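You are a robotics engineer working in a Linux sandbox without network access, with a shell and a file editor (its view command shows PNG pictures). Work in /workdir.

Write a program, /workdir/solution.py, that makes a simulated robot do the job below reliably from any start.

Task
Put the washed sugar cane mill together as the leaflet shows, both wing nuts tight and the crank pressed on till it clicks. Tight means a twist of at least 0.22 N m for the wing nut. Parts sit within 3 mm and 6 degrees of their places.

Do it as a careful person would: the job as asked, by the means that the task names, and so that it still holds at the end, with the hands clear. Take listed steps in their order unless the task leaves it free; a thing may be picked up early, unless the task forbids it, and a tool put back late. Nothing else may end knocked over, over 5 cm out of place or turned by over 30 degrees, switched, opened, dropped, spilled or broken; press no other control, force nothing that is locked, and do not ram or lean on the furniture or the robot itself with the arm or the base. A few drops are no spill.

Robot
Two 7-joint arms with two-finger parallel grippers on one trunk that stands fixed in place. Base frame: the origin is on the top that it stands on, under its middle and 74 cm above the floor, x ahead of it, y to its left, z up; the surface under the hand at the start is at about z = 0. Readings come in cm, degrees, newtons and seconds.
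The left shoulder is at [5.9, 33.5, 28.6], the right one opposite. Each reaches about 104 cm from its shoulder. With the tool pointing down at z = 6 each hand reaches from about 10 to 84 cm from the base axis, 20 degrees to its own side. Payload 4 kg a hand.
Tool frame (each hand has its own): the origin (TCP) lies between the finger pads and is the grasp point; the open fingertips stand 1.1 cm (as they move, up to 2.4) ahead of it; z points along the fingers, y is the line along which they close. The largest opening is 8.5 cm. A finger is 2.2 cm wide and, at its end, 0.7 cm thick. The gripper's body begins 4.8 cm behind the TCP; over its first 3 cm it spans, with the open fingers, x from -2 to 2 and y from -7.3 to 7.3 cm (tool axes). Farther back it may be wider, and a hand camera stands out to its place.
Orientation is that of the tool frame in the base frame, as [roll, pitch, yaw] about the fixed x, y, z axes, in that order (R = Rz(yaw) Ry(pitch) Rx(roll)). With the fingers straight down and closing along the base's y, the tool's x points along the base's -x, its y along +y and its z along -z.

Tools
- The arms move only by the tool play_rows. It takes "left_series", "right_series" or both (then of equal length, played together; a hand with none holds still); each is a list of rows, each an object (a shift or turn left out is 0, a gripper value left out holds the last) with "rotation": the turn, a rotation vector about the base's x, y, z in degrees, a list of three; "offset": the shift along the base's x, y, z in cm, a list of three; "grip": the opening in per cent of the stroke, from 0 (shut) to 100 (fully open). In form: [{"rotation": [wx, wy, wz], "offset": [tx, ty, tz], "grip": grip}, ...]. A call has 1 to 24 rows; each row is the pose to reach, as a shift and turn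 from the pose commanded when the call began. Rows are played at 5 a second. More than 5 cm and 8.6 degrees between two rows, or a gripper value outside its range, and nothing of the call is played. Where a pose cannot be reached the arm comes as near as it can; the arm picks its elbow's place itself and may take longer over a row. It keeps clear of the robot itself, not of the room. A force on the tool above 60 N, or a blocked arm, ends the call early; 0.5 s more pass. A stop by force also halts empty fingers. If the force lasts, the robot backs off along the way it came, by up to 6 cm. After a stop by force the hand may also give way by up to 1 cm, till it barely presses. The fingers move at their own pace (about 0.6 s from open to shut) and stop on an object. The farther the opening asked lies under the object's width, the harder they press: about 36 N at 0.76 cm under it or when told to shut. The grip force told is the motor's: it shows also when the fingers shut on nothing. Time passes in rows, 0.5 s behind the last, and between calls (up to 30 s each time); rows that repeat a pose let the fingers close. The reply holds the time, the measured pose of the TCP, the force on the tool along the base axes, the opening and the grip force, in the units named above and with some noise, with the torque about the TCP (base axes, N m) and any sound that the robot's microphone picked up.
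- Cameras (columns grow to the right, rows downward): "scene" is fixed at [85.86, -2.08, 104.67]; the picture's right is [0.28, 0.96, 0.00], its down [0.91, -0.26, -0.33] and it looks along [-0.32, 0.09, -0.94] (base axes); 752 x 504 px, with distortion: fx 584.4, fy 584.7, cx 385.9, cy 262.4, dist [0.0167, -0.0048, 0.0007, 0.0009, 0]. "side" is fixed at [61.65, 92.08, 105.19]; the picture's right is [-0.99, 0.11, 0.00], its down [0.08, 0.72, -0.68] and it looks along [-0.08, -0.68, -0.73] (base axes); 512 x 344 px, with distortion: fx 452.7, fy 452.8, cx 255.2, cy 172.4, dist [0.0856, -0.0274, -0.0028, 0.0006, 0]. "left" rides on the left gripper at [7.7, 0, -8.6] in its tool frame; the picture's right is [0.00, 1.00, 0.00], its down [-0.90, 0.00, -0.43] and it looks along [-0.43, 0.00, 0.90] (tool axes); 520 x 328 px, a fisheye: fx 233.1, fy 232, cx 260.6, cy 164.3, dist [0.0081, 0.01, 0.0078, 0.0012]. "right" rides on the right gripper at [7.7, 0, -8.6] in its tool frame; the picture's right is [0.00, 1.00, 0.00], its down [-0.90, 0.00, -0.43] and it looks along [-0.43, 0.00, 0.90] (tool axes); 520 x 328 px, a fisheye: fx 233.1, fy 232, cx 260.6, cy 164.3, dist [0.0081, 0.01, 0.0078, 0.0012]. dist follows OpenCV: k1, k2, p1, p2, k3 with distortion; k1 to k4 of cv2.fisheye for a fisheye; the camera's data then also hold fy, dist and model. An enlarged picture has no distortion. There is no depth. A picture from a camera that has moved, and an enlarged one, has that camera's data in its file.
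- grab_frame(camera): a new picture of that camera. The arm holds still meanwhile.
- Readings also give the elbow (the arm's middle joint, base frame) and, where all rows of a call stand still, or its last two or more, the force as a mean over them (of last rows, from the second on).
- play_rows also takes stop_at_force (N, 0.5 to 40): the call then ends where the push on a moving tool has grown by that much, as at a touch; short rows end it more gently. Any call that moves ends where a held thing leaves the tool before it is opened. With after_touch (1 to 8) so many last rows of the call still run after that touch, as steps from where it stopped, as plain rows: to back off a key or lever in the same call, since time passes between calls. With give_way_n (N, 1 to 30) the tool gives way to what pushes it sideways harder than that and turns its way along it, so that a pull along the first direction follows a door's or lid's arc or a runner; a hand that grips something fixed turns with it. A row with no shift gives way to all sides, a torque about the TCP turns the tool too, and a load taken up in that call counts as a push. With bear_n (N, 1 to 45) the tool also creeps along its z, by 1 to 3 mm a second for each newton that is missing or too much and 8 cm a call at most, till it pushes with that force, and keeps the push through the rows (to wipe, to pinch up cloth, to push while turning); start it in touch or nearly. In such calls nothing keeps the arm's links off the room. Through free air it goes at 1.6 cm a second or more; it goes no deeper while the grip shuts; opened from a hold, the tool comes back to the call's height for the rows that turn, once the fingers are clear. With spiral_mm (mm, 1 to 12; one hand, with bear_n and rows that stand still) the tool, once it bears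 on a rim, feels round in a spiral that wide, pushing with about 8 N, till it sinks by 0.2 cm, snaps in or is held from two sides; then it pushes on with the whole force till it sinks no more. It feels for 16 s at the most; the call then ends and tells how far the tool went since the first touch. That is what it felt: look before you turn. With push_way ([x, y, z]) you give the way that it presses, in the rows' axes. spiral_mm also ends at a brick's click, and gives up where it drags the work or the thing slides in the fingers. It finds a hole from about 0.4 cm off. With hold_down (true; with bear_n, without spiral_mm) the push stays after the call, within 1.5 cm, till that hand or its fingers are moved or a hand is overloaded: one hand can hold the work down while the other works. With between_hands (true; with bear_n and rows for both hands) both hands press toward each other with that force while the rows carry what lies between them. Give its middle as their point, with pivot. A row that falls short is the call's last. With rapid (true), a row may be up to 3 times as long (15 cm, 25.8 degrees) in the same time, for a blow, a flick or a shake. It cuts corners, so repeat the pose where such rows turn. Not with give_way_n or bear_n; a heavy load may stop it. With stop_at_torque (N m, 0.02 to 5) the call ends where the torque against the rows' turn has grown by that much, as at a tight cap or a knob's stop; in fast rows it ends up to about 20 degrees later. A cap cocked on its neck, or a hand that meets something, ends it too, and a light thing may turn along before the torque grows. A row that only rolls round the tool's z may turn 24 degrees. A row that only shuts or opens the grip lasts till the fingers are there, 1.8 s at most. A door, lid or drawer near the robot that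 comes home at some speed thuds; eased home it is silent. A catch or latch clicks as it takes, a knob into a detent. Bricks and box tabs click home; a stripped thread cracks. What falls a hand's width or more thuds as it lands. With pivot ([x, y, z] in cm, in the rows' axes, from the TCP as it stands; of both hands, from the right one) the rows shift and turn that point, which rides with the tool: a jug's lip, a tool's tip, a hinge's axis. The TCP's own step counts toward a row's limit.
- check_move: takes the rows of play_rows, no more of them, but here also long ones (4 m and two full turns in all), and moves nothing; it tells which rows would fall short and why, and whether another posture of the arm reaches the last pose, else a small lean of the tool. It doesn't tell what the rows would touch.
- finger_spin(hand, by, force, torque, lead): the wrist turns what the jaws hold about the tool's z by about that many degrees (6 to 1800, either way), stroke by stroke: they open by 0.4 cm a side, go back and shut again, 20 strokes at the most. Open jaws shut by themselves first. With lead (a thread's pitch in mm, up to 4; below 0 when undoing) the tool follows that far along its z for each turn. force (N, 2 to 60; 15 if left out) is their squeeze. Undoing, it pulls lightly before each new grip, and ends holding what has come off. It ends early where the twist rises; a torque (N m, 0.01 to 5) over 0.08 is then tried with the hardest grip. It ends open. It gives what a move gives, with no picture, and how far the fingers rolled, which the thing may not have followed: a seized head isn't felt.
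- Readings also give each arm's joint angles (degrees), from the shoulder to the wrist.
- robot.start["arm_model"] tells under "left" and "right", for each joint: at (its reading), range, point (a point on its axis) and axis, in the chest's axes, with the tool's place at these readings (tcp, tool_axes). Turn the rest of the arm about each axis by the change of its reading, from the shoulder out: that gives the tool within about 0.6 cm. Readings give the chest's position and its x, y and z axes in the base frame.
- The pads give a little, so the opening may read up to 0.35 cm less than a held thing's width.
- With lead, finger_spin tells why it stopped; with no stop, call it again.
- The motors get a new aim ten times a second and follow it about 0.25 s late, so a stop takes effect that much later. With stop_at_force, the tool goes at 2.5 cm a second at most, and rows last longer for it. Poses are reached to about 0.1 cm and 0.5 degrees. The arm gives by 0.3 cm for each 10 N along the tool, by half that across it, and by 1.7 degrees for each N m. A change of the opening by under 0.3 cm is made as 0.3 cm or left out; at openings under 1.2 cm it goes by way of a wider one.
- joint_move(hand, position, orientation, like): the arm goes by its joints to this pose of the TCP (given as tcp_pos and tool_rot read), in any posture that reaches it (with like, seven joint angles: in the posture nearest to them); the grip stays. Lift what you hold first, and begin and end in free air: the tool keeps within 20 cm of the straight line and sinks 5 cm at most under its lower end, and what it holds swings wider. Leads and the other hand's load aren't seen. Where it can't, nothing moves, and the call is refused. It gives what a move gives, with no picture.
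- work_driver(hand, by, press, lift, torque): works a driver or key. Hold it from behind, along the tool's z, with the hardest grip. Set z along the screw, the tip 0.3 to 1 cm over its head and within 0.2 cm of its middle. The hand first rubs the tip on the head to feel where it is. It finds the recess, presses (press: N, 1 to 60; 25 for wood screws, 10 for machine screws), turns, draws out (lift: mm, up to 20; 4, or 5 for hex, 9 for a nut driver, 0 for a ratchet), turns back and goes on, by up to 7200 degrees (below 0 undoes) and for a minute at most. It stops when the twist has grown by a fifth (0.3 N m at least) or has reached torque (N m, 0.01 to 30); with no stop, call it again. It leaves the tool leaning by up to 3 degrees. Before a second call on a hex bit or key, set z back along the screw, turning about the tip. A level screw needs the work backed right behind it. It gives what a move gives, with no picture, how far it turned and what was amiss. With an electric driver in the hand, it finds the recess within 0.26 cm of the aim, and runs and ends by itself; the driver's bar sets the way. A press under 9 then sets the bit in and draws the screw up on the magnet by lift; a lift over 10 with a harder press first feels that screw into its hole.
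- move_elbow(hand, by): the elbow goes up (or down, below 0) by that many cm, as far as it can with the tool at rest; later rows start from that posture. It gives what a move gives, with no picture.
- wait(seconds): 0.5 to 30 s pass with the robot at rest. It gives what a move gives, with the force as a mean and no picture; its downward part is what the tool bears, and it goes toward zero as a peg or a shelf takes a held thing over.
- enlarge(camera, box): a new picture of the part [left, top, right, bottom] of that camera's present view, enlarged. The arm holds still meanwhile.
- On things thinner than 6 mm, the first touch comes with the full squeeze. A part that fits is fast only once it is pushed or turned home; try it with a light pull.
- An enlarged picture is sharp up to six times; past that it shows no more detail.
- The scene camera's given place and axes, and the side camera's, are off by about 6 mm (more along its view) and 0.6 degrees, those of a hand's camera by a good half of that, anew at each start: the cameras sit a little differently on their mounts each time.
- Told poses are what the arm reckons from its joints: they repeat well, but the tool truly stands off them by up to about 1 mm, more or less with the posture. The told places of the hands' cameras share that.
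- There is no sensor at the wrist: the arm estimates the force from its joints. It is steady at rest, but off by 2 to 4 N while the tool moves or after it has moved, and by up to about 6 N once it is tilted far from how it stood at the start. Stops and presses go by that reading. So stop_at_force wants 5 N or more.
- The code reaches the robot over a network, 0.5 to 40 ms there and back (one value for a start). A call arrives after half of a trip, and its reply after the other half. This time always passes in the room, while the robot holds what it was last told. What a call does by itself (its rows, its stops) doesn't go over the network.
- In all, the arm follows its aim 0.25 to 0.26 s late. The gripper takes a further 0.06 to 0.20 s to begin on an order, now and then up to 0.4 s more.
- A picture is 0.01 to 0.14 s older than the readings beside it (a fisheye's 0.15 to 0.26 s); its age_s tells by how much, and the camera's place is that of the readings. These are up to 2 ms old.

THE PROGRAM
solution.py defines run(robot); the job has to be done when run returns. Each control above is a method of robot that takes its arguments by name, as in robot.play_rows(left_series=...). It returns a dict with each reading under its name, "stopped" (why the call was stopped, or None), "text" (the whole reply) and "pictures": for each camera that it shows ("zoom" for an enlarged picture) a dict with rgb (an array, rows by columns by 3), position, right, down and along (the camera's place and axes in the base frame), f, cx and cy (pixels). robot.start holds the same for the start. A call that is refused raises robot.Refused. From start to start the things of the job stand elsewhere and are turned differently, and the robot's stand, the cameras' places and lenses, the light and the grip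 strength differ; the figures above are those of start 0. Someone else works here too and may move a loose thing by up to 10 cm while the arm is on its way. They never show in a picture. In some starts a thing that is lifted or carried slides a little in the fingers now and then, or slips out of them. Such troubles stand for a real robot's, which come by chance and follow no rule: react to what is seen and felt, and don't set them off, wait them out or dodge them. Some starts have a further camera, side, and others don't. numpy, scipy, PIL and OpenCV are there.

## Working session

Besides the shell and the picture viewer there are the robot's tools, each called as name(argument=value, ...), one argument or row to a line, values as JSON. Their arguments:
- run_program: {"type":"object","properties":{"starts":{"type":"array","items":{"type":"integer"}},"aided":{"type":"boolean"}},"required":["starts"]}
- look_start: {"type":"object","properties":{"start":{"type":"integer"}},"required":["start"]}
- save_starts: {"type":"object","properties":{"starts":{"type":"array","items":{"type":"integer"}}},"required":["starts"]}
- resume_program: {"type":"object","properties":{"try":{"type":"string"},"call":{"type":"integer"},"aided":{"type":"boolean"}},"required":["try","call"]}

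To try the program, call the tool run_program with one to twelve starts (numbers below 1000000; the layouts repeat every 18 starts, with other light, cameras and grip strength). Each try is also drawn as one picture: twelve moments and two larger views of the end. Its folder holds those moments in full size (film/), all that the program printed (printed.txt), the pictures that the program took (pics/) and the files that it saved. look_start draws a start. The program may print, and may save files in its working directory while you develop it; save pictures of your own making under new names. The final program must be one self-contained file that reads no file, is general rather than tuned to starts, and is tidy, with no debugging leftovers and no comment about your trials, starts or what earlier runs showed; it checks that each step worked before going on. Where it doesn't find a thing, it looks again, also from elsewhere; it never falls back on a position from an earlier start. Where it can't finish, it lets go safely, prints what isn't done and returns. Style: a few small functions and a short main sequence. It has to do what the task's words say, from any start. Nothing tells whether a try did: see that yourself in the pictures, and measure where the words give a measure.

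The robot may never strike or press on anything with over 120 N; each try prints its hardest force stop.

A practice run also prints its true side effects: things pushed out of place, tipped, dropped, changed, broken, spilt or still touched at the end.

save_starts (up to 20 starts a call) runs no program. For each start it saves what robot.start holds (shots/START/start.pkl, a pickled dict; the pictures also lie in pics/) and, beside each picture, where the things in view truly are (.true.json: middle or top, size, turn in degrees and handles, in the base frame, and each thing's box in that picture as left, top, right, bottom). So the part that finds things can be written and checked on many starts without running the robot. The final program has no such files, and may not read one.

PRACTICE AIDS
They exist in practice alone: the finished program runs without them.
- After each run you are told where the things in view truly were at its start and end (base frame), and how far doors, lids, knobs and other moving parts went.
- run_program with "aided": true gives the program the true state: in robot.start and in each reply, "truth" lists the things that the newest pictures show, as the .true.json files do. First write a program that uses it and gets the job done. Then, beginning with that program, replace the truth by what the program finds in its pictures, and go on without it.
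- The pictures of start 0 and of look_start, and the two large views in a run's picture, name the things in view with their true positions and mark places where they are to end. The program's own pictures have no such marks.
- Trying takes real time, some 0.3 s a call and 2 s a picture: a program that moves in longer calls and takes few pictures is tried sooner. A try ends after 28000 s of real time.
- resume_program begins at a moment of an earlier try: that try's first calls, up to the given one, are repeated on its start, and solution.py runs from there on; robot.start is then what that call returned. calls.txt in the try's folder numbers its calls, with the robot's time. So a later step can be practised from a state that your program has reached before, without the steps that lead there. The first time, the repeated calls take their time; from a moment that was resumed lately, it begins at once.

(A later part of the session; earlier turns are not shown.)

```bash
cd /workdir && ls && wc -l src/*.py && cat build.py && cat src/a_geometry.py src/b_shapes.py
```

```text
__pycache__
benches
build.py
dev_tail.py
dev_watch.py
devlib.py
explib.py
figs.py
fitframe.py
fitparts.py
frame_fit.pkl
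lg.sh
m_all.py
m_drop.py
m_nuts.py
m_pinch.py
meas.py
mkbench.py
mont.py
offline.py
old
pics
runs
shots
solution.py
src
start0
sum.sh
t_cal.py
t_drops.py
t_held.py
t_merit.py
t_parts.py
t_plan.py
t_shares.py
t_survey.py
t_tips.py
th.sh
tr.py
  221 src/a_geometry.py
  203 src/b_shapes.py
  263 src/c_vision.py
  143 src/d_arm.py
  288 src/e_bench.py
  146 src/f_plans.py
  169 src/g_handling.py
  220 src/h_steps.py
   58 src/i_main.py
 1711 total
"""build.py final | build.py dev MAIN.py [checkpoint.pkl]"""
import glob,sys,base64,zlib
src='\n\n'.join(open(f).read().rstrip('\n')+'\n' for f in sorted(glob.glob('/workdir/src/[a-z]_*.py')))
if sys.argv[1]=='dev':
    src+=open('/workdir/dev_tail.py').read()+open('/workdir/dev_watch.py').read()
    src+='\nBLOB = %r\n'%(base64.b64encode(zlib.compress(open(sys.argv[3],'rb').read())) if len(sys.argv)>3 else None)
    src+=open(sys.argv[2]).read()
    src+='''
def run(robot):
    robot = DEV['robot'] = Proxy(robot)
    bench = restore(robot, BLOB) if BLOB else Bench(robot)
    DEV['bench'] = bench
    try: dev_main(bench)
    except Exception as e: traceback.print_exc(file=_LOG); print(repr(e)); 'last' in DEV and say(show_last('crash'))
    checkpoint(DEV['bench'], 'end'); say('cpu', time.process_time())
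'''
open('/workdir/solution.py','w').write(src); compile(src,'solution.py','exec'); print(len(src.split('\n')),'lines')
import collections
import contextlib
import functools
import itertools

import cv2
import numpy as np
from scipy.sparse.csgraph import dijkstra
from scipy.spatial import ConvexHull
from scipy.spatial.transform import Rotation

# ---------------------------------------------------------------- poses (4 x 4, cm, degrees)

X, Y, Z = np.eye(3)


def unit(v):
    v = np.asarray(v, float)
    return v / np.linalg.norm(v, axis=-1, keepdims=True)


def shift(x=0.0, y=0.0, z=0.0):
    pose = np.eye(4)
    pose[:3, 3] = x, y, z
    return pose


def turn(rotvec):
    pose = np.eye(4)
    pose[:3, :3] = Rotation.from_rotvec(np.asarray(rotvec, float), degrees=True).as_matrix()
    return pose


def nudge(six):
    """The pose of a shift and a rotation vector."""
    return shift(*six[:3]) @ turn(six[3:])


def axes(origin, y, z):
    """The pose at origin with the given z axis and with its y axis nearest to y."""
    z = unit(z)
    x = unit(np.cross(y, z))
    pose = shift(*origin)
    pose[:3, :3] = np.c_[x, np.cross(z, x), z]
    return pose


def flat(pose):
    """The nearest upright pose at height 0."""
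    return axes(pose[:3, 3] * [1, 1, 0], pose[:3, 1], Z)


def inv(pose):
    return np.linalg.inv(pose)


def apply(pose, points):
    return np.asarray(points, float) @ pose[:3, :3].T + pose[:3, 3]


def rotvec_of(pose):
    return Rotation.from_matrix(pose[:3, :3]).as_rotvec(degrees=True)


def gap(a, b):
    """Distance and angle between two poses."""
    step = inv(a) @ b
    return np.linalg.norm(step[:3, 3]), np.linalg.norm(rotvec_of(step))


def between(a, b, step, angle):
    """Poses on the straight way from a to b, at most step and angle apart; b is the last."""
    length, rotation = gap(a, b)[0], rotvec_of(b @ inv(a))
    count = int(max(length / step, np.linalg.norm(rotation) / angle)) + 1
    poses = np.array([turn(rotation * k / count) @ a for k in range(1, count + 1)])
    poses[:, :3, 3] = np.linspace(a[:3, 3], b[:3, 3], count + 1)[1:]
    return list(poses)


def tilt_of(a, b):
    """The angle between two directions."""
    return np.degrees(np.arccos(np.clip(unit(a) @ unit(b), -1, 1)))


# ---------------------------------------------------------------- shapes made of convex solids

MARK = 2


def box(xs, ys, zs, bevel=0.0):
    corners = np.array(list(itertools.product(sorted(xs), sorted(ys), sorted(zs))), float)
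    if not bevel:
        return corners
    outward = np.sign(corners - corners.mean(0))
    arcs = unit([v for v in itertools.product((0, 1), repeat=3) if 0 < sum(v) < 3])
    return ((corners - outward * bevel)[:, None] + bevel * outward[:, None] * arcs).reshape(-1, 3)


def prism(outline, axis, span):
    """The outline, given in the two other axes, drawn out along one axis."""
    return np.vstack([np.insert(np.array(outline, float), axis, end, axis=1) for end in span])


def lathe(profile, axis=2, centre=(0.0, 0.0), sides=24):
    """A round body from (place along the axis, radius) pairs."""
    angle = np.arange(sides) * 2 * np.pi / sides
    ring = np.c_[np.cos(angle), np.sin(angle)] * 2 / (1 + np.cos(np.pi / sides))
    return np.vstack([np.insert(ring * radius + centre, axis, at, axis=1) for at, radius in profile])


def rounded(half_x, half_y, radius):
    """The outline of a rectangle with round corners."""
    return np.array([(np.sign(np.cos(middle)) * (half_x - radius) + radius * np.cos(middle + more),
                      np.sign(np.sin(middle)) * (half_y - radius) + radius * np.sin(middle + more))
                     for middle in np.radians([45, 135, 225, 315]) for more in np.radians([-45, -15, 15, 45])])


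def circle(centre, radius, axis):
    ring = lathe([(centre[axis], radius)], axis, np.delete(centre, axis), 12)
    return np.vstack([ring, ring[:1]])


class Shape:
    """A union of convex solids, with points strewn along its edges.

    Of a smooth solid only the outline counts as an edge. Marks are lines drawn on the
    surface, as (points, normal); they count only when seen from the front.
    """

    def __init__(self, sharp=(), smooth=(), marks=(), spacing=0.2):
        self.solids = [np.asarray(s, float) for s in (*sharp, *smooth)]
        self.planes, rows = [], []
        for index, corners in enumerate(self.solids):
            hull = ConvexHull(corners)
            self.planes.append(np.unique(hull.equations.round(6), axis=0))
            for face, side in np.argwhere(hull.neighbors > np.arange(len(hull.neighbors))[:, None]):
                n1, n2 = hull.equations[[face, hull.neighbors[face, side]], :3]
                if n1 @ n2 < 0.9999:
                    a, b = corners[np.delete(hull.simplices[face], side)]
                    rows += self._strew(a, b, n1, n2, index < len(sharp) and n1 @ n2 < 0.6, spacing)
        rows = np.array(rows)
        self.all_planes = np.vstack(self.planes)
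        self.first_plane = np.cumsum([0] + [len(p) for p in self.planes[:-1]])
        point, n1, n2 = rows[:, :3], rows[:, 6:9], rows[:, 9:12]
        rows = rows[(self.distance(point + 0.02 * n1 - 0.004 * n2) > 0)
                    & (self.distance(point + 0.02 * n2 - 0.004 * n1) > 0)]
        drawn = [row for line, normal in marks for a, b in zip(line, line[1:])
                 for row in self._strew(np.array(a, float), np.array(b, float), normal, normal, MARK, spacing)]
        self.edges = np.vstack([rows, *drawn])
        self.corners = np.vstack(self.solids)
        self.corners = self.corners[ConvexHull(self.corners).vertices]
        self.skin = np.vstack([self.edges[:, :3], self.corners])
        self.skin = self.skin[np.unique((self.skin / min(spacing, 0.3)).round(), axis=0, return_index=True)[1]]
        self.skin = np.vstack([self.skin, self.corners])
        self.low, self.high = self.corners.min(0), self.corners.max(0)
        self.centre = (self.low + self.high) / 2
        self.radius = np.linalg.norm(self.corners - self.centre, axis=1).max()

    @staticmethod
    def _strew(a, b, n1, n2, crease, spacing):
        length = np.linalg.norm(b - a)
        count = max(1, round(length / spacing))
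        return [np.r_[a + (b - a) * (k + 0.5) / count, (b - a) / length, n1, n2, crease, length / count / spacing]
                for k in range(count)]

    def distance(self, points):
        """A lower bound of each point's distance from the shape; below 0 inside."""
        heights = points @ self.all_planes[:, :3].T + self.all_planes[:, 3]
        return np.maximum.reduceat(heights, self.first_plane, axis=1).min(1)

    def entry(self, eye, points, margin=0.0):
        """At what share of the way from eye to each point the shape, grown by margin, begins; inf if not."""
        height = self.all_planes[:, :3] @ eye + self.all_planes[:, 3] - margin
        slope = (points - eye) @ self.all_planes[:, :3].T
        crossing = -height / np.where(np.abs(slope) < 1e-9, 1e-9, slope)
        enter = np.maximum.reduceat(np.where(slope <= -1e-9, crossing, 0), self.first_plane, axis=1)
        leave = np.minimum.reduceat(np.where(slope > -1e-9, crossing, np.inf), self.first_plane, axis=1)
        return np.where(enter < leave, enter, np.inf).min(1)

    def top(self, pose):
        """Some points on the faces that look up when the shape has this pose."""
        corners, back = apply(pose, self.corners), inv(pose)
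        below = np.random.default_rng(0).uniform(corners.min(0), corners.max(0), (400, 3))
        eye = apply(back, 500 * Z)
        rays = apply(back, below) - eye
        share = self.entry(eye, eye + rays)
        points = eye + rays[share < 2] * share[share < 2, None]
        return points[self.distance(points + 0.05 * back[:3, 2]) > 0.04][:50]

    def seen_edges(self, eye, most=None):
        """The edge points in view from eye, their directions and their shares of the length."""
        sight, least = unit(eye - self.edges[:, :3]), 0.6 * (self.edges[:, 12] == MARK)
        front1 = np.einsum('ij,ij->i', sight, self.edges[:, 6:9]) > least
        front2 = np.einsum('ij,ij->i', sight, self.edges[:, 9:12]) > least
        rows = self.edges[(front1 != front2) | (front1 & (self.edges[:, 12] > 0))]
        if most and len(rows) > most:
            rows = rows[np.linspace(0, len(rows) - 1, most).astype(int)]
        rows = rows[self.entry(eye, rows[:, :3], -0.01) > 1]
        return rows[:, :3], rows[:, 3:6], rows[:, 13]


def clearance(these, those, enough=3.0):
    """The least distance between two lists of (shape, pose), but no more than enough."""
    least = enough
    for (a, pose_a), (b, pose_b) in itertools.product(these, those):
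        if np.linalg.norm(apply(pose_a, a.centre) - apply(pose_b, b.centre)) < a.radius + b.radius + least:
            step = inv(pose_b) @ pose_a
            for one, other, place in ((a, b, step), (b, a, inv(step))):
                points = apply(place, one.skin)
                points = points[((points > other.low - least) & (points < other.high + least)).all(1)]
                least = min(least, other.distance(points).min()) if len(points) else least
    return least


def lowest(shape, pose):
    return apply(pose, shape.corners)[:, 2].min()


def grounded(shape, pose):
    """The pose, raised or lowered so that the shape touches the table."""
    return shift(z=-lowest(shape, pose)) @ pose
# ---------------------------------------------------------------- the shapes of the things

SIDES = (-1, 1)
AXIS_Y = 3.77
PAN_Y = -0.25
POST_X = 5.21
STUDS = [(side * POST_X, AXIS_Y - side * 1.91) for side in SIDES]
BOARD_TOP = 0.8
CARD = shift(y=-9.5, z=0.3) @ turn(X * 60)


def frame_shape():
    """The origin is under the middle of the base; x runs along the rollers and y to the back."""
    sharp, smooth = [], [box((-7.5, 7.5), (-9.25, 9.25), (0.3, 1.3), 0.22)]
    for side, stud in zip(SIDES, STUDS):
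        post = (side * 4.32, side * 6.1)
        for half in SIDES:
            def y(*offsets):
                return [AXIS_Y + half * offset for offset in offsets]
            smooth.append(box(post, y(1.22, 2.8), (1.3, 13.0), 0.13))
            sharp += [box(side * POST_X + face * np.array([0.33, 0.89]), y(0.84, 1.36), (1.3, 13.0)) for face in SIDES]
            smooth.append(prism(list(zip(y(0.84, 0.73, 0.73, 0.84), (6.37, 5.95, 1.3, 1.3))), 0, post))
            smooth.append(prism(list(zip(y(0.73, 0.42, 0.42, 0.73), (5.95, 5.64, 1.3, 1.3))), 0, post))
            smooth.append(prism(list(zip(y(0.42, 0.0, 0.0, 0.42), (5.64, 5.53, 1.3, 1.3))), 0, post))
        smooth.append(prism([(AXIS_Y + half * reach, z) for half in SIDES for reach, z in ((4.6, 1.25), (2.8, 5.3))],
                            0, post))
        smooth.append(lathe([(12.9, 0.3), (15.1, 0.3), (15.2, 0.2)], 2, stud, 16))
        smooth.append(box((-2.92, 2.92), (PAN_Y + side * 7.7, PAN_Y + side * 8.3), (1.2, 2.08), 0.08))
        smooth.append(box((side * 4.3, side * 4.9), (-7.2, -4.8), (1.2, 2.08), 0.08))
    return Shape(sharp, smooth, spacing=0.25)


def pan_shape():
    outer, inner = rounded(4.1, 7.5, 0.83), rounded(4.0, 7.4, 0.73)
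    walls = [prism([outer[k - 1], outer[k], inner[k], inner[k - 1]], 2, (0.4, 2.2)) for k in range(len(outer))]
    ribs = [box((side * 3.35, side * 4.05), (-3.5 + half * 0.21, -3.5 + half * 0.49), (0.3, 2.2))
            for side in SIDES for half in SIDES]
    floor = np.vstack([prism(outer, 2, (0.41,)), prism(rounded(3.75, 7.15, 0.5), 2, (0.0,))])
    return Shape(walls + ribs, [floor], spacing=0.2)


def sieve_shape():
    """Its lowest row of holes tells which way is down."""
    holes = [(circle((x, side * 0.15, 0.55), 0.17, 1), side * Y) for x in np.linspace(-2.6, 2.6, 9) for side in SIDES]
    return Shape([box((-3.7, 3.7), (-0.15, 0.15), (0.0, 4.2))], marks=holes, spacing=0.1)


def roller_shape(radius, *shaft):
    return Shape([], [lathe([(-4.08, radius), (4.08, radius)], 0), *(lathe(piece, 0) for piece in shaft)], spacing=0.2)


def drive_shape():
    """The long end of the shaft tells this roller from the other, so its edges count more."""
    shape = roller_shape(1.98, [(-6.3, 0.75), (7.38, 0.75)], [(7.3, 0.58), (8.9, 0.58), (9.08, 0.45)])
    shape.edges[shape.edges[:, 0] > 6.6, -1] *= 4
    return shape


def block_shape():
    across = np.linspace(-1, 1, 7)
    hollow = list(zip(across * 0.61, 1.6 - 0.27 * (1 - across ** 2)))
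    slices = [prism([(y, end * z) for y, z in pair for end in SIDES], 0, (-0.9, 0.9)) for pair in zip(hollow, hollow[1:])]
    cheeks = [box((-0.9, 0.9), (side * 0.58, side * 0.8), (-1.6, 1.6), 0.07) for side in SIDES]
    ribs = [box((-0.29, 0.29), (side * 0.65, side * 1.19), (-1.6, 1.6), 0.07) for side in SIDES]
    return Shape([], slices + cheeks + ribs, spacing=0.08)


def plate_shape():
    lugs = [box((side * 4.4, side * 6.0), (-0.75, 0.75), (-1.5, 0.1)) for side in SIDES]
    holes = [(circle((x, y - AXIS_Y, 0.8), 0.4, 2), Z) for x, y in STUDS]
    return Shape([box((-6.6, 6.6), (-2.8, 2.8), (0.0, 0.8)), *lugs], marks=holes, spacing=0.2)


def nut_shape():
    wing = [(0.55, 0.23), (1.11, 0.42), (1.79, 1.41), (1.8, 1.62), (1.74, 2.02), (1.61, 2.18), (1.43, 2.23),
            (0.94, 2.13), (0.5, 1.2)]
    wings = [prism([(side * x, z) for x, z in wing], 1, (-0.175, 0.175)) for side in SIDES]
    return Shape([lathe([(0.0, 0.76), (1.23, 0.76)]), *wings], spacing=0.06)


def crank_shape():
    """The origin is the mouth of the bore, x is its axis and the arm hangs along -z."""
    hub = lathe([(0.0, 1.2), (0.1, 1.3), (2.13, 1.3), (2.23, 1.2)], 0)
    handle = lathe([(2.13, 0.75), (2.33, 1.05), (2.68, 1.3), (8.1, 1.3), (8.45, 1.1), (8.65, 0.75)], 0, (0.0, -7.5))
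    return Shape([], [hub, box((1.2, 2.02), (-0.88, 0.88), (-8.33, 0.0), 0.25), handle], spacing=0.15)


def board_shape(half_x, half_y, top, chocks, pegs=()):
    """A board with small chocks and pegs on it that reach up to top."""
    chocks = [box((x - 0.6, x + 0.6), (y - 0.38, y + 0.38), (0.7, top)) for x, y in chocks]
    pegs = [lathe([(0.7, 0.3), (top, 0.3)], 2, peg, 6) for peg in pegs]
    return Shape([box((-half_x, half_x), (-half_y, half_y), (0.0, BOARD_TOP))], chocks + pegs, spacing=0.5)


def leaflet_shape():
    return Shape([apply(CARD, box((-21, 21), (0, 30), (-0.3, 0))), box((-20, 20), (-9.2, 9.65), (0.0, 0.2))], spacing=0.7)


# ---------------------------------------------------------------- the shapes of the robot

WRIST = Shape([lathe([(-9.8, 3.75), (-12.0, 3.8), (-14.0, 4.6), (-36.0, 4.8)], sides=12),
               box((-5.5, -2.0), (-2, 2), (-11.7, -7.7)),
               prism([(6.3, -9.4), (9.0, -8.2), (10.1, -10.5), (7.3, -11.9), (3.5, -13.0), (3.5, -11.5)], 1, (-1.4, 1.4)),
               box((3.5, 8.3), (-4.6, 4.6), (-16.2, -13.9))], spacing=0.6)
LIMB = Shape([lathe([(14.0, 5.5), (42.0, 5.5)], sides=8)], spacing=1.5)
COLUMN = Shape([lathe([(0.0, 5.0), (16.0, 5.0), (28.0, 6.5), (33.0, 5.0)], sides=10)], spacing=1.5)
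MAST = Shape([box((-12, 5), (-4.5, 4.5), (0, 12)), lathe([(0.0, 3.5), (90.0, 3.5)], sides=8)], spacing=1.5)


def fingertip(width):
    """How far the fingertips stand ahead of the TCP at this opening."""
    return np.sqrt(5.75 ** 2 - (width / 2 - 0.57) ** 2) - 3.3


@functools.lru_cache(None)
def fingers_shape(width):
    half, tip = width / 2, fingertip(width)
    knuckle = np.array([5.5 + 0.7 * width / 8.5, -6.4 - 2.4 * width / 8.5])

    def link(a, b, half_x):
        return prism([end + (y, z) for end in map(np.array, (a, b)) for y, z in rounded(0.6, 0.6, 0.55)[::2]], 0,
                     (-half_x, half_x))

    finger = [box((-1.1, 1.1), (half, half + 0.7), (tip - 3.75, tip)),
              prism([(half + 0.6, tip - 0.4), (half + 1.3, tip - 1.5), (half + 1.3, tip - 4.2), (half + 0.6, tip - 4.2)],
                    0, (-0.75, 0.75)),
              link((half + 0.65, tip - 4.3), (1.32, -7.75), 1.95),
              link((half + 0.65, tip - 4.3), (half + 2.45, tip - 4.9), 1.35),
              link((half + 2.45, tip - 4.9), knuckle, 1.35),
              link(knuckle, (3.0, -8.6), 1.35)]
    palm = prism([(-2.2, -5.0), (2.2, -5.0), (4.2, -8.3), (3.75, -10), (-3.75, -10), (-4.2, -8.3)], 0, (-2, 2))
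    return Shape([*(solid * [1, side, 1] for solid in finger for side in SIDES), palm], spacing=0.4)


def gripper(pose, width):
    """The fingers and the wrist at this pose and opening, as a list of (shape, pose)."""
    return [(fingers_shape(round(float(np.clip(width, 0, 8.5)), 1)), pose), (WRIST, pose)]


# ---------------------------------------------------------------- the kinds of things

UPRIGHT = 0 * Z


class Kind:
    """A kind of thing: its shape, its colours, the ways it rests and the turns that leave it the same.

    wobble is by how many degrees it may be off a rest; rolls is the axis that it rolls about when it lies;
    stands are the ways to set it down, if these aren't just its rests.
    """

    def __init__(self, name, shape, colours, rests=(UPRIGHT,), same=(), wobble=0.01, rolls=None, stands=None):
        self.name, self.shape, self.colours, self.wobble, self.rolls = name, shape, colours.split(), wobble, rolls
        self.rests, self.stands = ([grounded(shape, turn(rotvec) @ shift(*-shape.centre)) for rotvec in rotvecs]
                                   for rotvecs in (rests, stands or rests))
        self.tops = [shape.top(rest) for rest in self.rests]
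        self.same = [np.eye(4)] + [turn(rotvec) for rotvec in same]

    def middle(self, pose):
        return apply(pose, self.shape.centre)

    def can_roll(self, pose):
        return self.rolls is not None and abs(pose[2, :3] @ self.rolls) < 0.3

    def level(self, pose):
        """The pose of a lying round thing without its roll."""
        if not self.can_roll(pose):
            return pose
        up = pose[2, :3]
        return pose @ turn(self.rolls * -np.degrees(np.arctan(up @ np.roll(self.rolls, 1) / (up @ np.roll(self.rolls, 2)))))

    def variants(self, pose):
        """The poses in which the thing is as good as at this one."""
        return [self.level(pose) @ same for same in self.same]

    def nearest(self, pose, like):
        """The variant of a pose that is turned most like another pose."""
        return min(self.variants(pose), key=lambda variant: gap(variant, like)[1])

    def gap(self, a, b):
        """Distance and angle between two poses of this kind."""
        return gap(self.nearest(a, self.level(b)), self.level(b))


ROLLS = [X * 12, X * -12, X * 25, X * -25]
FRAME = Kind('frame', frame_shape(), 'blue')
LEAFLET = Kind('leaflet', leaflet_shape(), 'light')
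WIDE_BOARD = Kind('wide board', board_shape(13, 12, 1.8, itertools.product((2.9, 8.1), (-8.1, -6.9))), 'dark', same=[Z * 180])
LONG_BOARD = Kind('long board', board_shape(11.5, 15, 1.6, itertools.product((-3.9, 2.1), (2.0, 5.4, 9.4, 12.9)),
                                            [(7.6, -3.8), (7.6, -10.8)]), 'dark', same=[Z * 180])
PAN = Kind('juice pan', pan_shape(), 'light', wobble=2)
SIEVE = Kind('sieve', sieve_shape(), 'light', [UPRIGHT, X * 90], [Z * 180], stands=[X * 90])
LOWER = Kind('lower roller', roller_shape(1.95, [(-6.3, 0.75), (6.3, 0.75)]), 'light', same=[Z * 180, *ROLLS], rolls=X)
DRIVE = Kind('drive roller', drive_shape(), 'light', same=ROLLS, rolls=X)
BLOCK = Kind('bearing block', block_shape(), 'warm', [UPRIGHT, Y * 90, X * 90, rotvec_of(turn(Y * 32) @ turn(X * 90))],
             np.eye(3) * 180, 0.3, stands=[UPRIGHT, Y * 90, X * 90])
PLATE = Kind('top plate', plate_shape(), 'blue', [UPRIGHT, X * 36, X * 180], [Z * 180], 2, stands=[UPRIGHT])
# A nut that is set down at a slant of 27 degrees settles upright.
NUT = Kind('wing nut', nut_shape(), 'light', [UPRIGHT, X * 90, X * 121, X * 180, Y * 49], [Z * 180], 1, Z,
           [UPRIGHT, X * 27, X * 90])
CRANK = Kind('crank', crank_shape(), 'blue warm', [X * 90, X * -90, Y * -80.3], wobble=1)
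BOARDS = (LONG_BOARD, WIDE_BOARD)
PARTS = (PLATE, CRANK, BLOCK, BLOCK, PAN, DRIVE, LOWER, NUT, NUT, SIEVE)
```

```bash
cd /workdir && cat src/c_vision.py src/d_arm.py
```

```text
# ---------------------------------------------------------------- fitting shapes to pictures


class Picture:
    """An undistorted picture. Its pose is the told one with the camera's true mount."""

    def __init__(self, data, mount, screens=()):
        self.data, self.mount, self.screens = data, mount, list(screens)
        self.told = axes(data['position'], data['down'], data['along'])
        self.f, self.middle = data['f'], np.array([data['cx'], data['cy']])
        self.size = np.array(data['rgb'].shape[1::-1])

    @property
    def pose(self):
        return self.told @ self.mount

    def channels(self):
        return (cv2.GaussianBlur(channel.astype(np.float32), (0, 0), 0.8) for channel in cv2.split(self.data['rgb']))

    def layers(self):
        """Brightness and two hues, in which edges show alike."""
        red, green, blue = self.channels()
        total = red + green + blue
        return cv2.merge([np.sqrt(total / 3 + 4) * 0.1, *((hue - green) * 1.5 / (total + 40) for hue in (blue, red))])

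    def colours(self):
        """A mask for each class of colour."""
        red, green, blue = (channel + 12 for channel in self.channels())
        masks = {'blue': (blue > 1.2 * green) & (blue > 1.55 * red), 'warm': (red > 1.4 * blue) & (red > green),
                 'green': (green > 1.03 * np.maximum(red, blue)) & (green ** 2 > 1.3 * red * blue)}
        grey = ~(masks['blue'] | masks['warm'] | masks['green'])
        table = np.median(green[masks['green']]) if masks['green'].mean() > 0.02 else 130
        light = np.clip((green / table - 0.65) / 0.25, 0, 1).astype(np.float16)
        return {**masks, 'light': grey * light, 'dark': grey * (1 - light)}

    def grain(self, point):
        """How many cm a pixel spans at this point."""
        return np.linalg.norm(self.pose[:3, 3] - point) / self.f

    def shrunk(self, scale):
        if scale >= 1:
            return self
        rgb = cv2.resize(self.data['rgb'], None, fx=scale, fy=scale, interpolation=cv2.INTER_AREA)
        cx, cy = (self.middle + 0.5) * scale - 0.5
        return Picture({**self.data, 'rgb': rgb, 'f': self.f * scale, 'cx': cx, 'cy': cy}, self.mount, self.screens)

    def cropped(self, points, margin):
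        """The part of the picture that reaches by margin pixels beyond these points."""
        pixels = self.project(points)
        left, top = np.clip(pixels.min(0) - margin, 0, self.size - 100).astype(int)
        right, bottom = np.clip(pixels.max(0) + margin, (left + 100, top + 100), self.size).astype(int)
        rgb, (cx, cy) = self.data['rgb'][top:bottom, left:right], self.middle - (left, top)
        return Picture({**self.data, 'rgb': rgb, 'cx': cx, 'cy': cy}, self.mount, self.screens)

    def project(self, points, pose=None):
        local = apply(inv(self.pose if pose is None else pose), points)
        return local[..., :2] / np.maximum(local[..., 2:], 0.1) * self.f + self.middle

    def on_level(self, pixels, height):
        """Where the rays of these pixels meet the level plane at that height."""
        rays = np.insert((np.asarray(pixels, float) - self.middle) / self.f, 2, 1.0, axis=-1) @ self.pose[:3, :3].T
        return self.pose[:3, 3] + rays * (height - self.pose[2, 3]) / np.minimum(rays[..., 2:], -1e-3)

    def holds(self, pixels, border=3):
        return ((pixels >= border) & (pixels < self.size - 1 - border)).all(-1)

    def covered(self, placed, margin=0):
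        """A mask of the pixels that these (shape, pose) cover, wider by margin pixels."""
        mask = np.zeros(self.size[::-1], np.uint8)
        for shape, pose in placed:
            for solid in shape.solids:
                ahead = apply(inv(self.pose) @ pose, solid)[:, 2] > 0.5
                if ahead.sum() > 2:
                    outline = self.project(apply(pose, solid[ahead])).clip(-1e4, 1e4).round().astype(np.int32)
                    cv2.fillConvexPoly(mask, cv2.convexHull(outline), 1)
        return cv2.dilate(mask, np.ones((2 * int(margin) + 1,) * 2)) > 0

    def outline(self, shape, pose, most):
        """The edge points of a placed shape that face the camera: points, pixels, normals, weights."""
        eye = self.pose[:3, 3]
        points, directions, weights = shape.seen_edges(apply(inv(pose), eye), most)
        world = apply(pose, points)
        pixels = self.project(world)
        along = self.project(apply(pose, points + 0.01 * directions)) - pixels
        length = np.linalg.norm(along, axis=1) + 1e-9
        weights = weights * np.minimum(1, length * np.linalg.norm(world - eye, axis=1) / (0.01 * self.f))
        return points, pixels, along[:, ::-1] * [1, -1] / length[:, None], weights

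    def edges(self, shape, pose, screens=()):
        """The part of the outline that lies in the picture and behind no screen."""
        outline = self.outline(shape, pose, 1500)
        keep = self.holds(outline[1])
        for other, place in (*self.screens, *screens):
            back = inv(place)
            keep[keep] = other.entry(apply(back, self.pose[:3, 3]), apply(back @ pose, outline[0][keep]), 0.06) > 1
        return [column[keep] for column in outline]

    def match(self, pixels, normals, reach):
        """How far along its normal each edge point finds an edge, and how clear that edge is."""
        line = pixels[:, None] + np.arange(-reach - 2, reach + 3)[:, None] * normals[:, None]
        aside = normals[:, None, ::-1] * [1, -1]
        profile = sum(cv2.remap(self.layers, (line + k * aside).astype(np.float32), None, cv2.INTER_LINEAR,
                                borderMode=cv2.BORDER_REPLICATE) for k in (-1.5, 0, 1.5)) / 3
        slope = np.linalg.norm(profile[:, 2:] - profile[:, :-2], axis=2)
        before, here, after = slope[:, :-2], slope[:, 1:-1], slope[:, 2:]
        steps = np.arange(-reach, reach + 1)
        merit = np.where((here >= before) & (here > after), here, 0) * np.exp(-0.7 * (steps / reach) ** 2)
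        row, best = np.arange(len(pixels)), merit.argmax(1)
        a, b, c = before[row, best], here[row, best], after[row, best]
        offset = steps[best] + np.clip(0.5 * (a - c) / np.minimum(a - 2 * b + c, -1e-9), -0.5, 0.5)
        return offset, np.clip((b - 0.02) / 0.06, 0, 1) * (merit[row, best] > 0)


def fit(scene, spread, reaches, start=0.0):
    """Finds the numbers that lay shapes on the edges in pictures.

    scene(numbers) lists (picture, camera pose, shape, shape pose, screens); spread holds the expected
    size of each number. Returns the numbers and, for each entry, the share of edges that it confirms.
    """
    spread = np.asarray(spread, float)
    scaled = start / spread
    for reach in reaches:
        found = []
        for picture, camera, shape, pose, screens in scene(scaled * spread):
            back = picture.pose @ inv(camera)
            points, pixels, normals, weights = picture.edges(shape, back @ pose, screens)
            offset, clear = picture.match(pixels, normals, reach) if len(points) else (weights, weights)
            found.append((points, normals, (pixels * normals).sum(1) + offset, weights, clear))
        weights, clear = (np.concatenate([entry[k] for entry in found]) for k in (3, 4))

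        def misses(trial):
            return np.concatenate([(picture.project(apply(pose, points), camera) * normals).sum(1) - goal
                                   for (picture, camera, _, pose, _), (points, normals, goal, _, _)
                                   in zip(scene(trial * spread), found)])

        left = misses(scaled)
        slopes = np.array([misses(scaled + step) - left for step in np.eye(len(spread)) * 0.01]).T * 100
        for width in np.maximum(0.7, reach * np.array([1.0, 0.6, 0.4, 0.3, 0.3])):
            trust = weights * clear / (1 + (left / width) ** 2) ** 2 / (width + 1) ** 2
            step = -np.linalg.solve(slopes.T @ (slopes * trust[:, None]) + np.eye(len(spread)),
                                    slopes.T @ (trust * left) + scaled)
            scaled, left = scaled + step, left + slopes @ step
    ends = np.cumsum([len(entry[0]) for entry in found])[:-1]
    confirmed = np.split(weights * clear / (1 + (left / 1.5) ** 4), ends)
    return scaled * spread, [part.sum() / (whole.sum() + 8) for part, whole in zip(confirmed, np.split(weights, ends))]


def moved(shape, pose, six, pivot=None):
    """The pose shifted along the axes of the pivot and turned about them; by default it is the shape's middle."""
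    pivot = shift(*apply(pose, shape.centre)) if pivot is None else pivot
    return pivot @ nudge(six) @ inv(pivot) @ pose


def refine(pictures, shape, pose, spread, screens, doubt, pivot=None):
    """The pose, within about doubt cm of the given one, at which the shape best fits the pictures.

    Also returns the share of its edges that the worst of the pictures confirms.
    """
    middle, results = apply(pose, shape.centre), []
    pictures = [picture.cropped(apply(pose, shape.corners), (2 + 4 * doubt) / picture.grain(middle)) for picture in pictures]
    finest = min(picture.grain(middle) for picture in pictures)
    levels = [[picture.shrunk(picture.grain(middle) / grain) for picture in pictures]
              for grain in (*[doubt / k for k in (4, 10, 25) if doubt / k > 1.4 * finest], finest)]
    for first in range(min(2, len(levels))):
        six = np.zeros(6)
        for level in levels[first:]:
            six, shares = fit(lambda n: [(p, p.pose, shape, moved(shape, pose, n, pivot), screens) for p in level],
                              spread, (5, 4, 3, 2), six)
        results.append((moved(shape, pose, six, pivot), min(shares)))
    return max(results, key=lambda result: result[1])


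def at_rest(pictures, kind, pose, screens, doubt):
    """Like refine, for a thing that rests on the table or on a board."""
    roll, way = kind.wobble, X
    if kind.can_roll(pose):
        roll, way = 12, pose[:3, :3] @ kind.rolls
    spread = [doubt, doubt, 0.02 + 0.05 * kind.wobble, roll, kind.wobble, 5]
    return refine(pictures, kind.shape, pose, spread, screens, doubt, axes(kind.middle(pose), np.cross(Z, way), Z))


# ---------------------------------------------------------------- searching pictures for shapes

class Clues:
    """Small maps of where a picture shows the colours of a kind, and edges in eight directions."""

    def __init__(self, picture, kind, area, cell, hidden):
        scale = min(1.0, picture.grain(area) * 20 / kind.shape.radius)
        self.picture, self.kind = picture.shrunk(scale), kind
        self.half = int(cell / self.picture.grain(area)) + 1
        free, colour = (cv2.resize(mask.astype(np.float32), None, fx=scale, fy=scale, interpolation=cv2.INTER_AREA)
                        for mask in (~hidden, sum(picture.colours[name] for name in kind.colours) * ~hidden))
        dx, dy = (cv2.Sobel(self.picture.layers, cv2.CV_32F, *order, scale=0.25) for order in ((1, 0), (0, 1)))
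        side = 2 * self.half + 1
        maps = np.zeros((10, *np.add(free.shape, 2 * side)), np.float32)
        maps[9] = 1
        inner = maps[:, side:-side, side:-side]
        inner[8], inner[9] = colour, 1 - free
        for k, angle in enumerate(np.arange(8, dtype=np.float32) * np.pi / 8):
            across, along = (np.linalg.norm(dx * np.cos(a) + dy * np.sin(a), axis=2) for a in (angle, angle + np.pi / 2))
            inner[k] = cv2.GaussianBlur(np.clip((across - 1.2 * along - 0.015) / 0.06, 0, 1) * free, (0, 0), 0.8)
        self.windows = np.lib.stride_tricks.sliding_window_view(maps, (side, side), (1, 2))

    def mean(self, layer, pixels):
        """The mean of a map over the pixels, for every shift of them within the cell."""
        column, row = np.clip(pixels.round().astype(int) + self.half + 1, 0, np.array(self.windows.shape[2:0:-1]) - 1).T
        return self.windows[layer, row, column].sum(0) / max(len(row), 1)

    def likeness(self, pose, top):
        """How like the thing the picture is, for every shift from this pose within the cell."""
        picture, shape = self.picture, self.kind.shape
        pixels, normals = picture.outline(shape, pose, 70)[1:3]
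        direction = np.round(np.arctan2(normals[:, 1], normals[:, 0]) * 8 / np.pi).astype(int) % 8
        around = np.vstack([pixels + 2.5 * normals, pixels - 2.5 * normals])
        eye, far = (apply(inv(pose), p) for p in (picture.pose[:3, 3], picture.on_level(around, -20.0)))
        around = around[shape.entry(eye, far, picture.grain(pose[:3, 3])) > 1]
        inside = picture.project(apply(pose, top))
        seen = 1 - 0.6 * self.mean(9, inside)
        filled = self.mean(8, inside) - 1.3 * self.mean(8, around)
        return filled * (0.5 * seen + self.mean(direction, pixels)) / seen ** 2

    def best_shift(self, pose, top):
        likeness, middle = self.likeness(pose, top), self.kind.middle(pose)
        peak = np.unravel_index(likeness.argmax(), likeness.shape)
        there = self.picture.on_level(self.picture.project(middle) + peak[::-1] - self.half, middle[2])
        return likeness[peak], shift(*(there - middle)) @ pose, top

    def search(self, spots):
        """The likeliest rough poses of the thing at rest near the spots, each with points on its top."""
        kind, best = self.kind, []
        spots = [spot for spot in spots if self.mean(8, self.picture.project([spot])).sum() > 0.1 * min(self.half, 15) ** 2]
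        hits = [self.best_shift(shift(*spot) @ turn(Z * yaw) @ rest, top)
                for spot in spots for rest, top in zip(kind.rests, kind.tops) for yaw in range(0, 360, 8)]
        for likeness, pose, top in sorted(hits, key=lambda hit: -hit[0])[:200]:
            new = all(np.any(np.array(kind.gap(pose, other)) > (0.2 * kind.shape.radius, 15)) for other, _ in best)
            if new and likeness > 0.15 and len(best) < 6:
                best.append((pose, top))
        return best


def mosaic(tiles):
    """One picture's data from enlarged parts of the same view."""
    f = tiles[0]['f']
    corners = np.array([(np.array(corner) - (tile['cx'], tile['cy'])) * f / tile['f']
                        for tile in tiles for corner in ((0, 0), tile['rgb'].shape[1::-1])])
    low = corners.min(0)
    width, height = (corners.max(0) - low).astype(int)
    rgb = np.zeros((height, width, 3), np.uint8)
    for tile in tiles:
        k = f / tile['f']
        cv2.warpAffine(tile['rgb'], np.c_[k * np.eye(2), -k * np.array([tile['cx'], tile['cy']]) - low], (width, height),
                       rgb, cv2.INTER_LINEAR, cv2.BORDER_TRANSPARENT)
    return {**tiles[0], 'rgb': rgb, 'cx': -low[0], 'cy': -low[1]}


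def table_outline(picture):
    """The outline of the green table top, as far as the picture shows it."""
    green = cv2.morphologyEx(picture.colours['green'].astype(np.uint8), cv2.MORPH_OPEN, np.ones((7, 7)))
    patches = cv2.findContours(green, cv2.RETR_EXTERNAL, cv2.CHAIN_APPROX_SIMPLE)[0]
    large = [patch for patch in patches if cv2.contourArea(patch) > 0.15 * max(map(cv2.contourArea, patches))]
    return picture.on_level(cv2.convexHull(np.vstack(large))[:, 0], 0.0)[:, :2].astype(np.float32)
# ---------------------------------------------------------------- one arm and its camera

LOWEST = np.array([-150, -35, 22, -150, 14, -163])
HIGHEST = np.array([150, 100, 140, 150, 112, 163])
EMPTY = 0.12


class Trouble(Exception):
    """Something didn't go as it should."""


class Arm:
    """An arm with its elbow up. A posture is its six angles other than the upper arm's twist."""

    def __init__(self, robot, side, readings):
        self.robot, self.side, self.readings = robot, side, readings
        self.outward = 1 if side == 'left' else -1
        model = robot.start['arm_model'][side]
        joints = np.array([*model['point'], model['tcp']]) + robot.start['chest position']
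        links = np.diff(joints[1::2], axis=0)
        self.shoulder = np.r_[joints[0, :2], joints[1, 2]]
        self.lengths = np.linalg.norm(links, axis=1)
        twists = np.sign((np.array(model['axis'])[::2] * [Z, *links]).sum(1))
        self.signs = np.array([twists[0], 1, 1, twists[2], 1, twists[3]])
        self.lens = {**robot.start['pictures'][side]}
        self.camera = inv(self.pose) @ axes(self.lens['position'], self.lens['down'], self.lens['along'])
        self.mount = np.eye(4)
        self.held = self.grip = self.in_hand = self.bias = self.taken_from = None
        self.heard = ''

    def reading(self, name):
        return np.array(self.readings[f'{self.side}_{name}'], float)

    @property
    def pose(self):
        pose = shift(*self.reading('tcp_pos'))
        pose[:3, :3] = Rotation.from_euler('xyz', self.reading('tool_rot'), degrees=True).as_matrix()
        return pose

    @property
    def width(self):
        return float(self.reading('gripper_width'))

    def posture(self, pose):
        """The posture that puts the tool at this pose."""
        upper, fore, hand = self.lengths
        reach = pose[:3, 3] - hand * pose[:3, 2] - self.shoulder
        bend = np.arccos(np.clip((reach @ reach - upper ** 2 - fore ** 2) / (2 * upper * fore), -1, 1))
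        lift = np.arctan2(np.hypot(*reach[:2]), reach[2]) - np.arctan2(fore * np.sin(bend), upper + fore * np.cos(bend))
        swing = np.arctan2(reach[1], reach[0])
        wrist = Rotation.from_euler('ZY', [swing, lift + bend]).as_matrix().T @ pose[:3, :3]
        return np.degrees([swing, lift, bend, np.arctan2(wrist[1, 2], wrist[0, 2]),
                           np.arccos(np.clip(wrist[2, 2], -1, 1)), np.arctan2(-wrist[2, 1], wrist[2, 0])])

    def links(self, posture):
        """The poses of the upper arm, the forearm and the tool."""
        swing, lift, bend, twist, tilt, roll = posture
        upper = shift(*self.shoulder) @ turn(Z * swing) @ turn(Y * lift)
        fore = upper @ shift(z=self.lengths[0]) @ turn(Y * bend)
        wrist = fore @ shift(z=self.lengths[1]) @ turn(Z * twist) @ turn(Y * tilt) @ turn(Z * (roll + 180))
        return upper, fore, wrist @ shift(z=self.lengths[2])

    def body(self, pose, width):
        """The two limbs, the hand and what it holds, as a list of (shape, pose)."""
        upper, fore, _ = self.links(self.posture(pose))
        held = [(self.held.shape, pose @ self.in_hand)] if self.held else []
        return [(LIMB, upper), (LIMB, fore @ shift(z=-8)), *gripper(pose, width), *held]

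    def sweep(self, start, goal, step, angle):
        """The tool's poses, at most step and angle apart, while the joints go evenly from start to goal."""
        first, last, count = self.posture(start), self.posture(goal), 1
        while True:
            poses = [self.links(posture)[2] for posture in np.linspace(first, last, count + 1)]
            excess = (np.array([gap(a, b) for a, b in zip(poses, poses[1:])]) / (step, angle)).max()
            if excess <= 1:
                return poses[1:]
            count = int(count * excess) + 1

    def slack(self, pose):
        """By how many degrees the joints stay inside their ranges at this pose."""
        posture = self.posture(pose)
        return min((posture - LOWEST).min(), (HIGHEST - posture).min())

    def call(self, control, **arguments):
        """Uses a control of the robot, and notices if the held thing is gone."""
        reply = getattr(self.robot, control)(**arguments)
        self.readings.update(reply)
        self.heard += str(reply.get('heard') or '')
        if self.held and self.width < EMPTY:
            lost, self.held = self.held, None
            if lost.seat is None:
                lost.pose = grounded(lost.shape, self.pose @ self.in_hand)
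            raise Trouble(f'the {lost.kind.name} has left the fingers')
        return reply

    def play(self, poses, width=None, **options):
        """Takes the tool through the poses, one a row. Returns why it was stopped, or None."""
        grip = {} if width is None else {'grip': float(np.clip(width / 0.085, 0, 100))}
        while len(poses):
            start, rows = self.pose, []
            for pose in poses[:24]:
                rotation = rotvec_of(pose @ inv(start))
                if rows and np.linalg.norm(rotation) > 165:
                    break
                rows.append({'offset': (pose - start)[:3, 3].tolist(), 'rotation': rotation.tolist(), **grip})
            stopped = self.call('play_rows', **{f'{self.side}_series': rows}, **options)['stopped']
            if stopped:
                return stopped
            poses = poses[len(rows):]
        return None

    def slide(self, goal, step=3.0, **options):
        """Takes the tool straight to the goal."""
        return self.play(between(self.pose, goal, step, 6.0), **options)

    def set_width(self, width):
        self.play([self.pose], width)

    def raise_elbow(self):
        """Puts the elbow back up if it has wandered aside."""
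        if np.linalg.norm(self.reading('elbow') - self.links(self.posture(self.pose))[1][:3, 3]) > 7:
            self.call('move_elbow', hand=self.side, by=40)

    def look(self, points=None):
        """An enlarged picture, from the hand's camera, of the place that the points span, or of all it sees."""
        self.call('wait', seconds=0.5)
        lens, size = self.lens, np.array(self.lens['rgb'].shape[1::-1])
        matrix = np.array([[lens['f'], 0, lens['cx']], [0, lens['fy'], lens['cy']], [0, 0, 1]])
        local = CUBE * 9 if points is None else apply(inv(self.pose @ self.camera), points)
        slopes = np.clip(local[:, :2] / np.maximum(local[:, 2:], 0.5), (-1.2, -0.8), (1.2, 0.8))
        pixels = cv2.fisheye.distortPoints(slopes[None], matrix, np.array(lens['dist']))[0].clip(0, size)
        half = np.clip(np.ptp(pixels, axis=0).max() / 2 + 5, size[0] / 12, size[1] / 2 - 2)
        middle = np.clip((pixels.min(0) + pixels.max(0)) / 2, half, size - half)
        zoom = self.robot.enlarge(camera=self.side, box=[*map(float, middle - half), *map(float, middle + half)])
        told = dict(zip(('right', 'down', 'along', 'position'), (self.pose @ self.camera)[:3].T))
        return Picture({**zoom['pictures']['zoom'], **told}, self.mount, gripper(self.pose, self.width)[:1])

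    def swing_to(self, goal):
        """Goes to the goal by the joints, with the elbow straight up."""
        like = np.insert(self.posture(goal) * self.signs, 2, 0.0)
        angles = Rotation.from_matrix(goal[:3, :3]).as_euler('xyz', degrees=True)
        self.call('joint_move', hand=self.side, position=goal[:3, 3].tolist(), orientation=angles.tolist(),
                  like=like.tolist())
```

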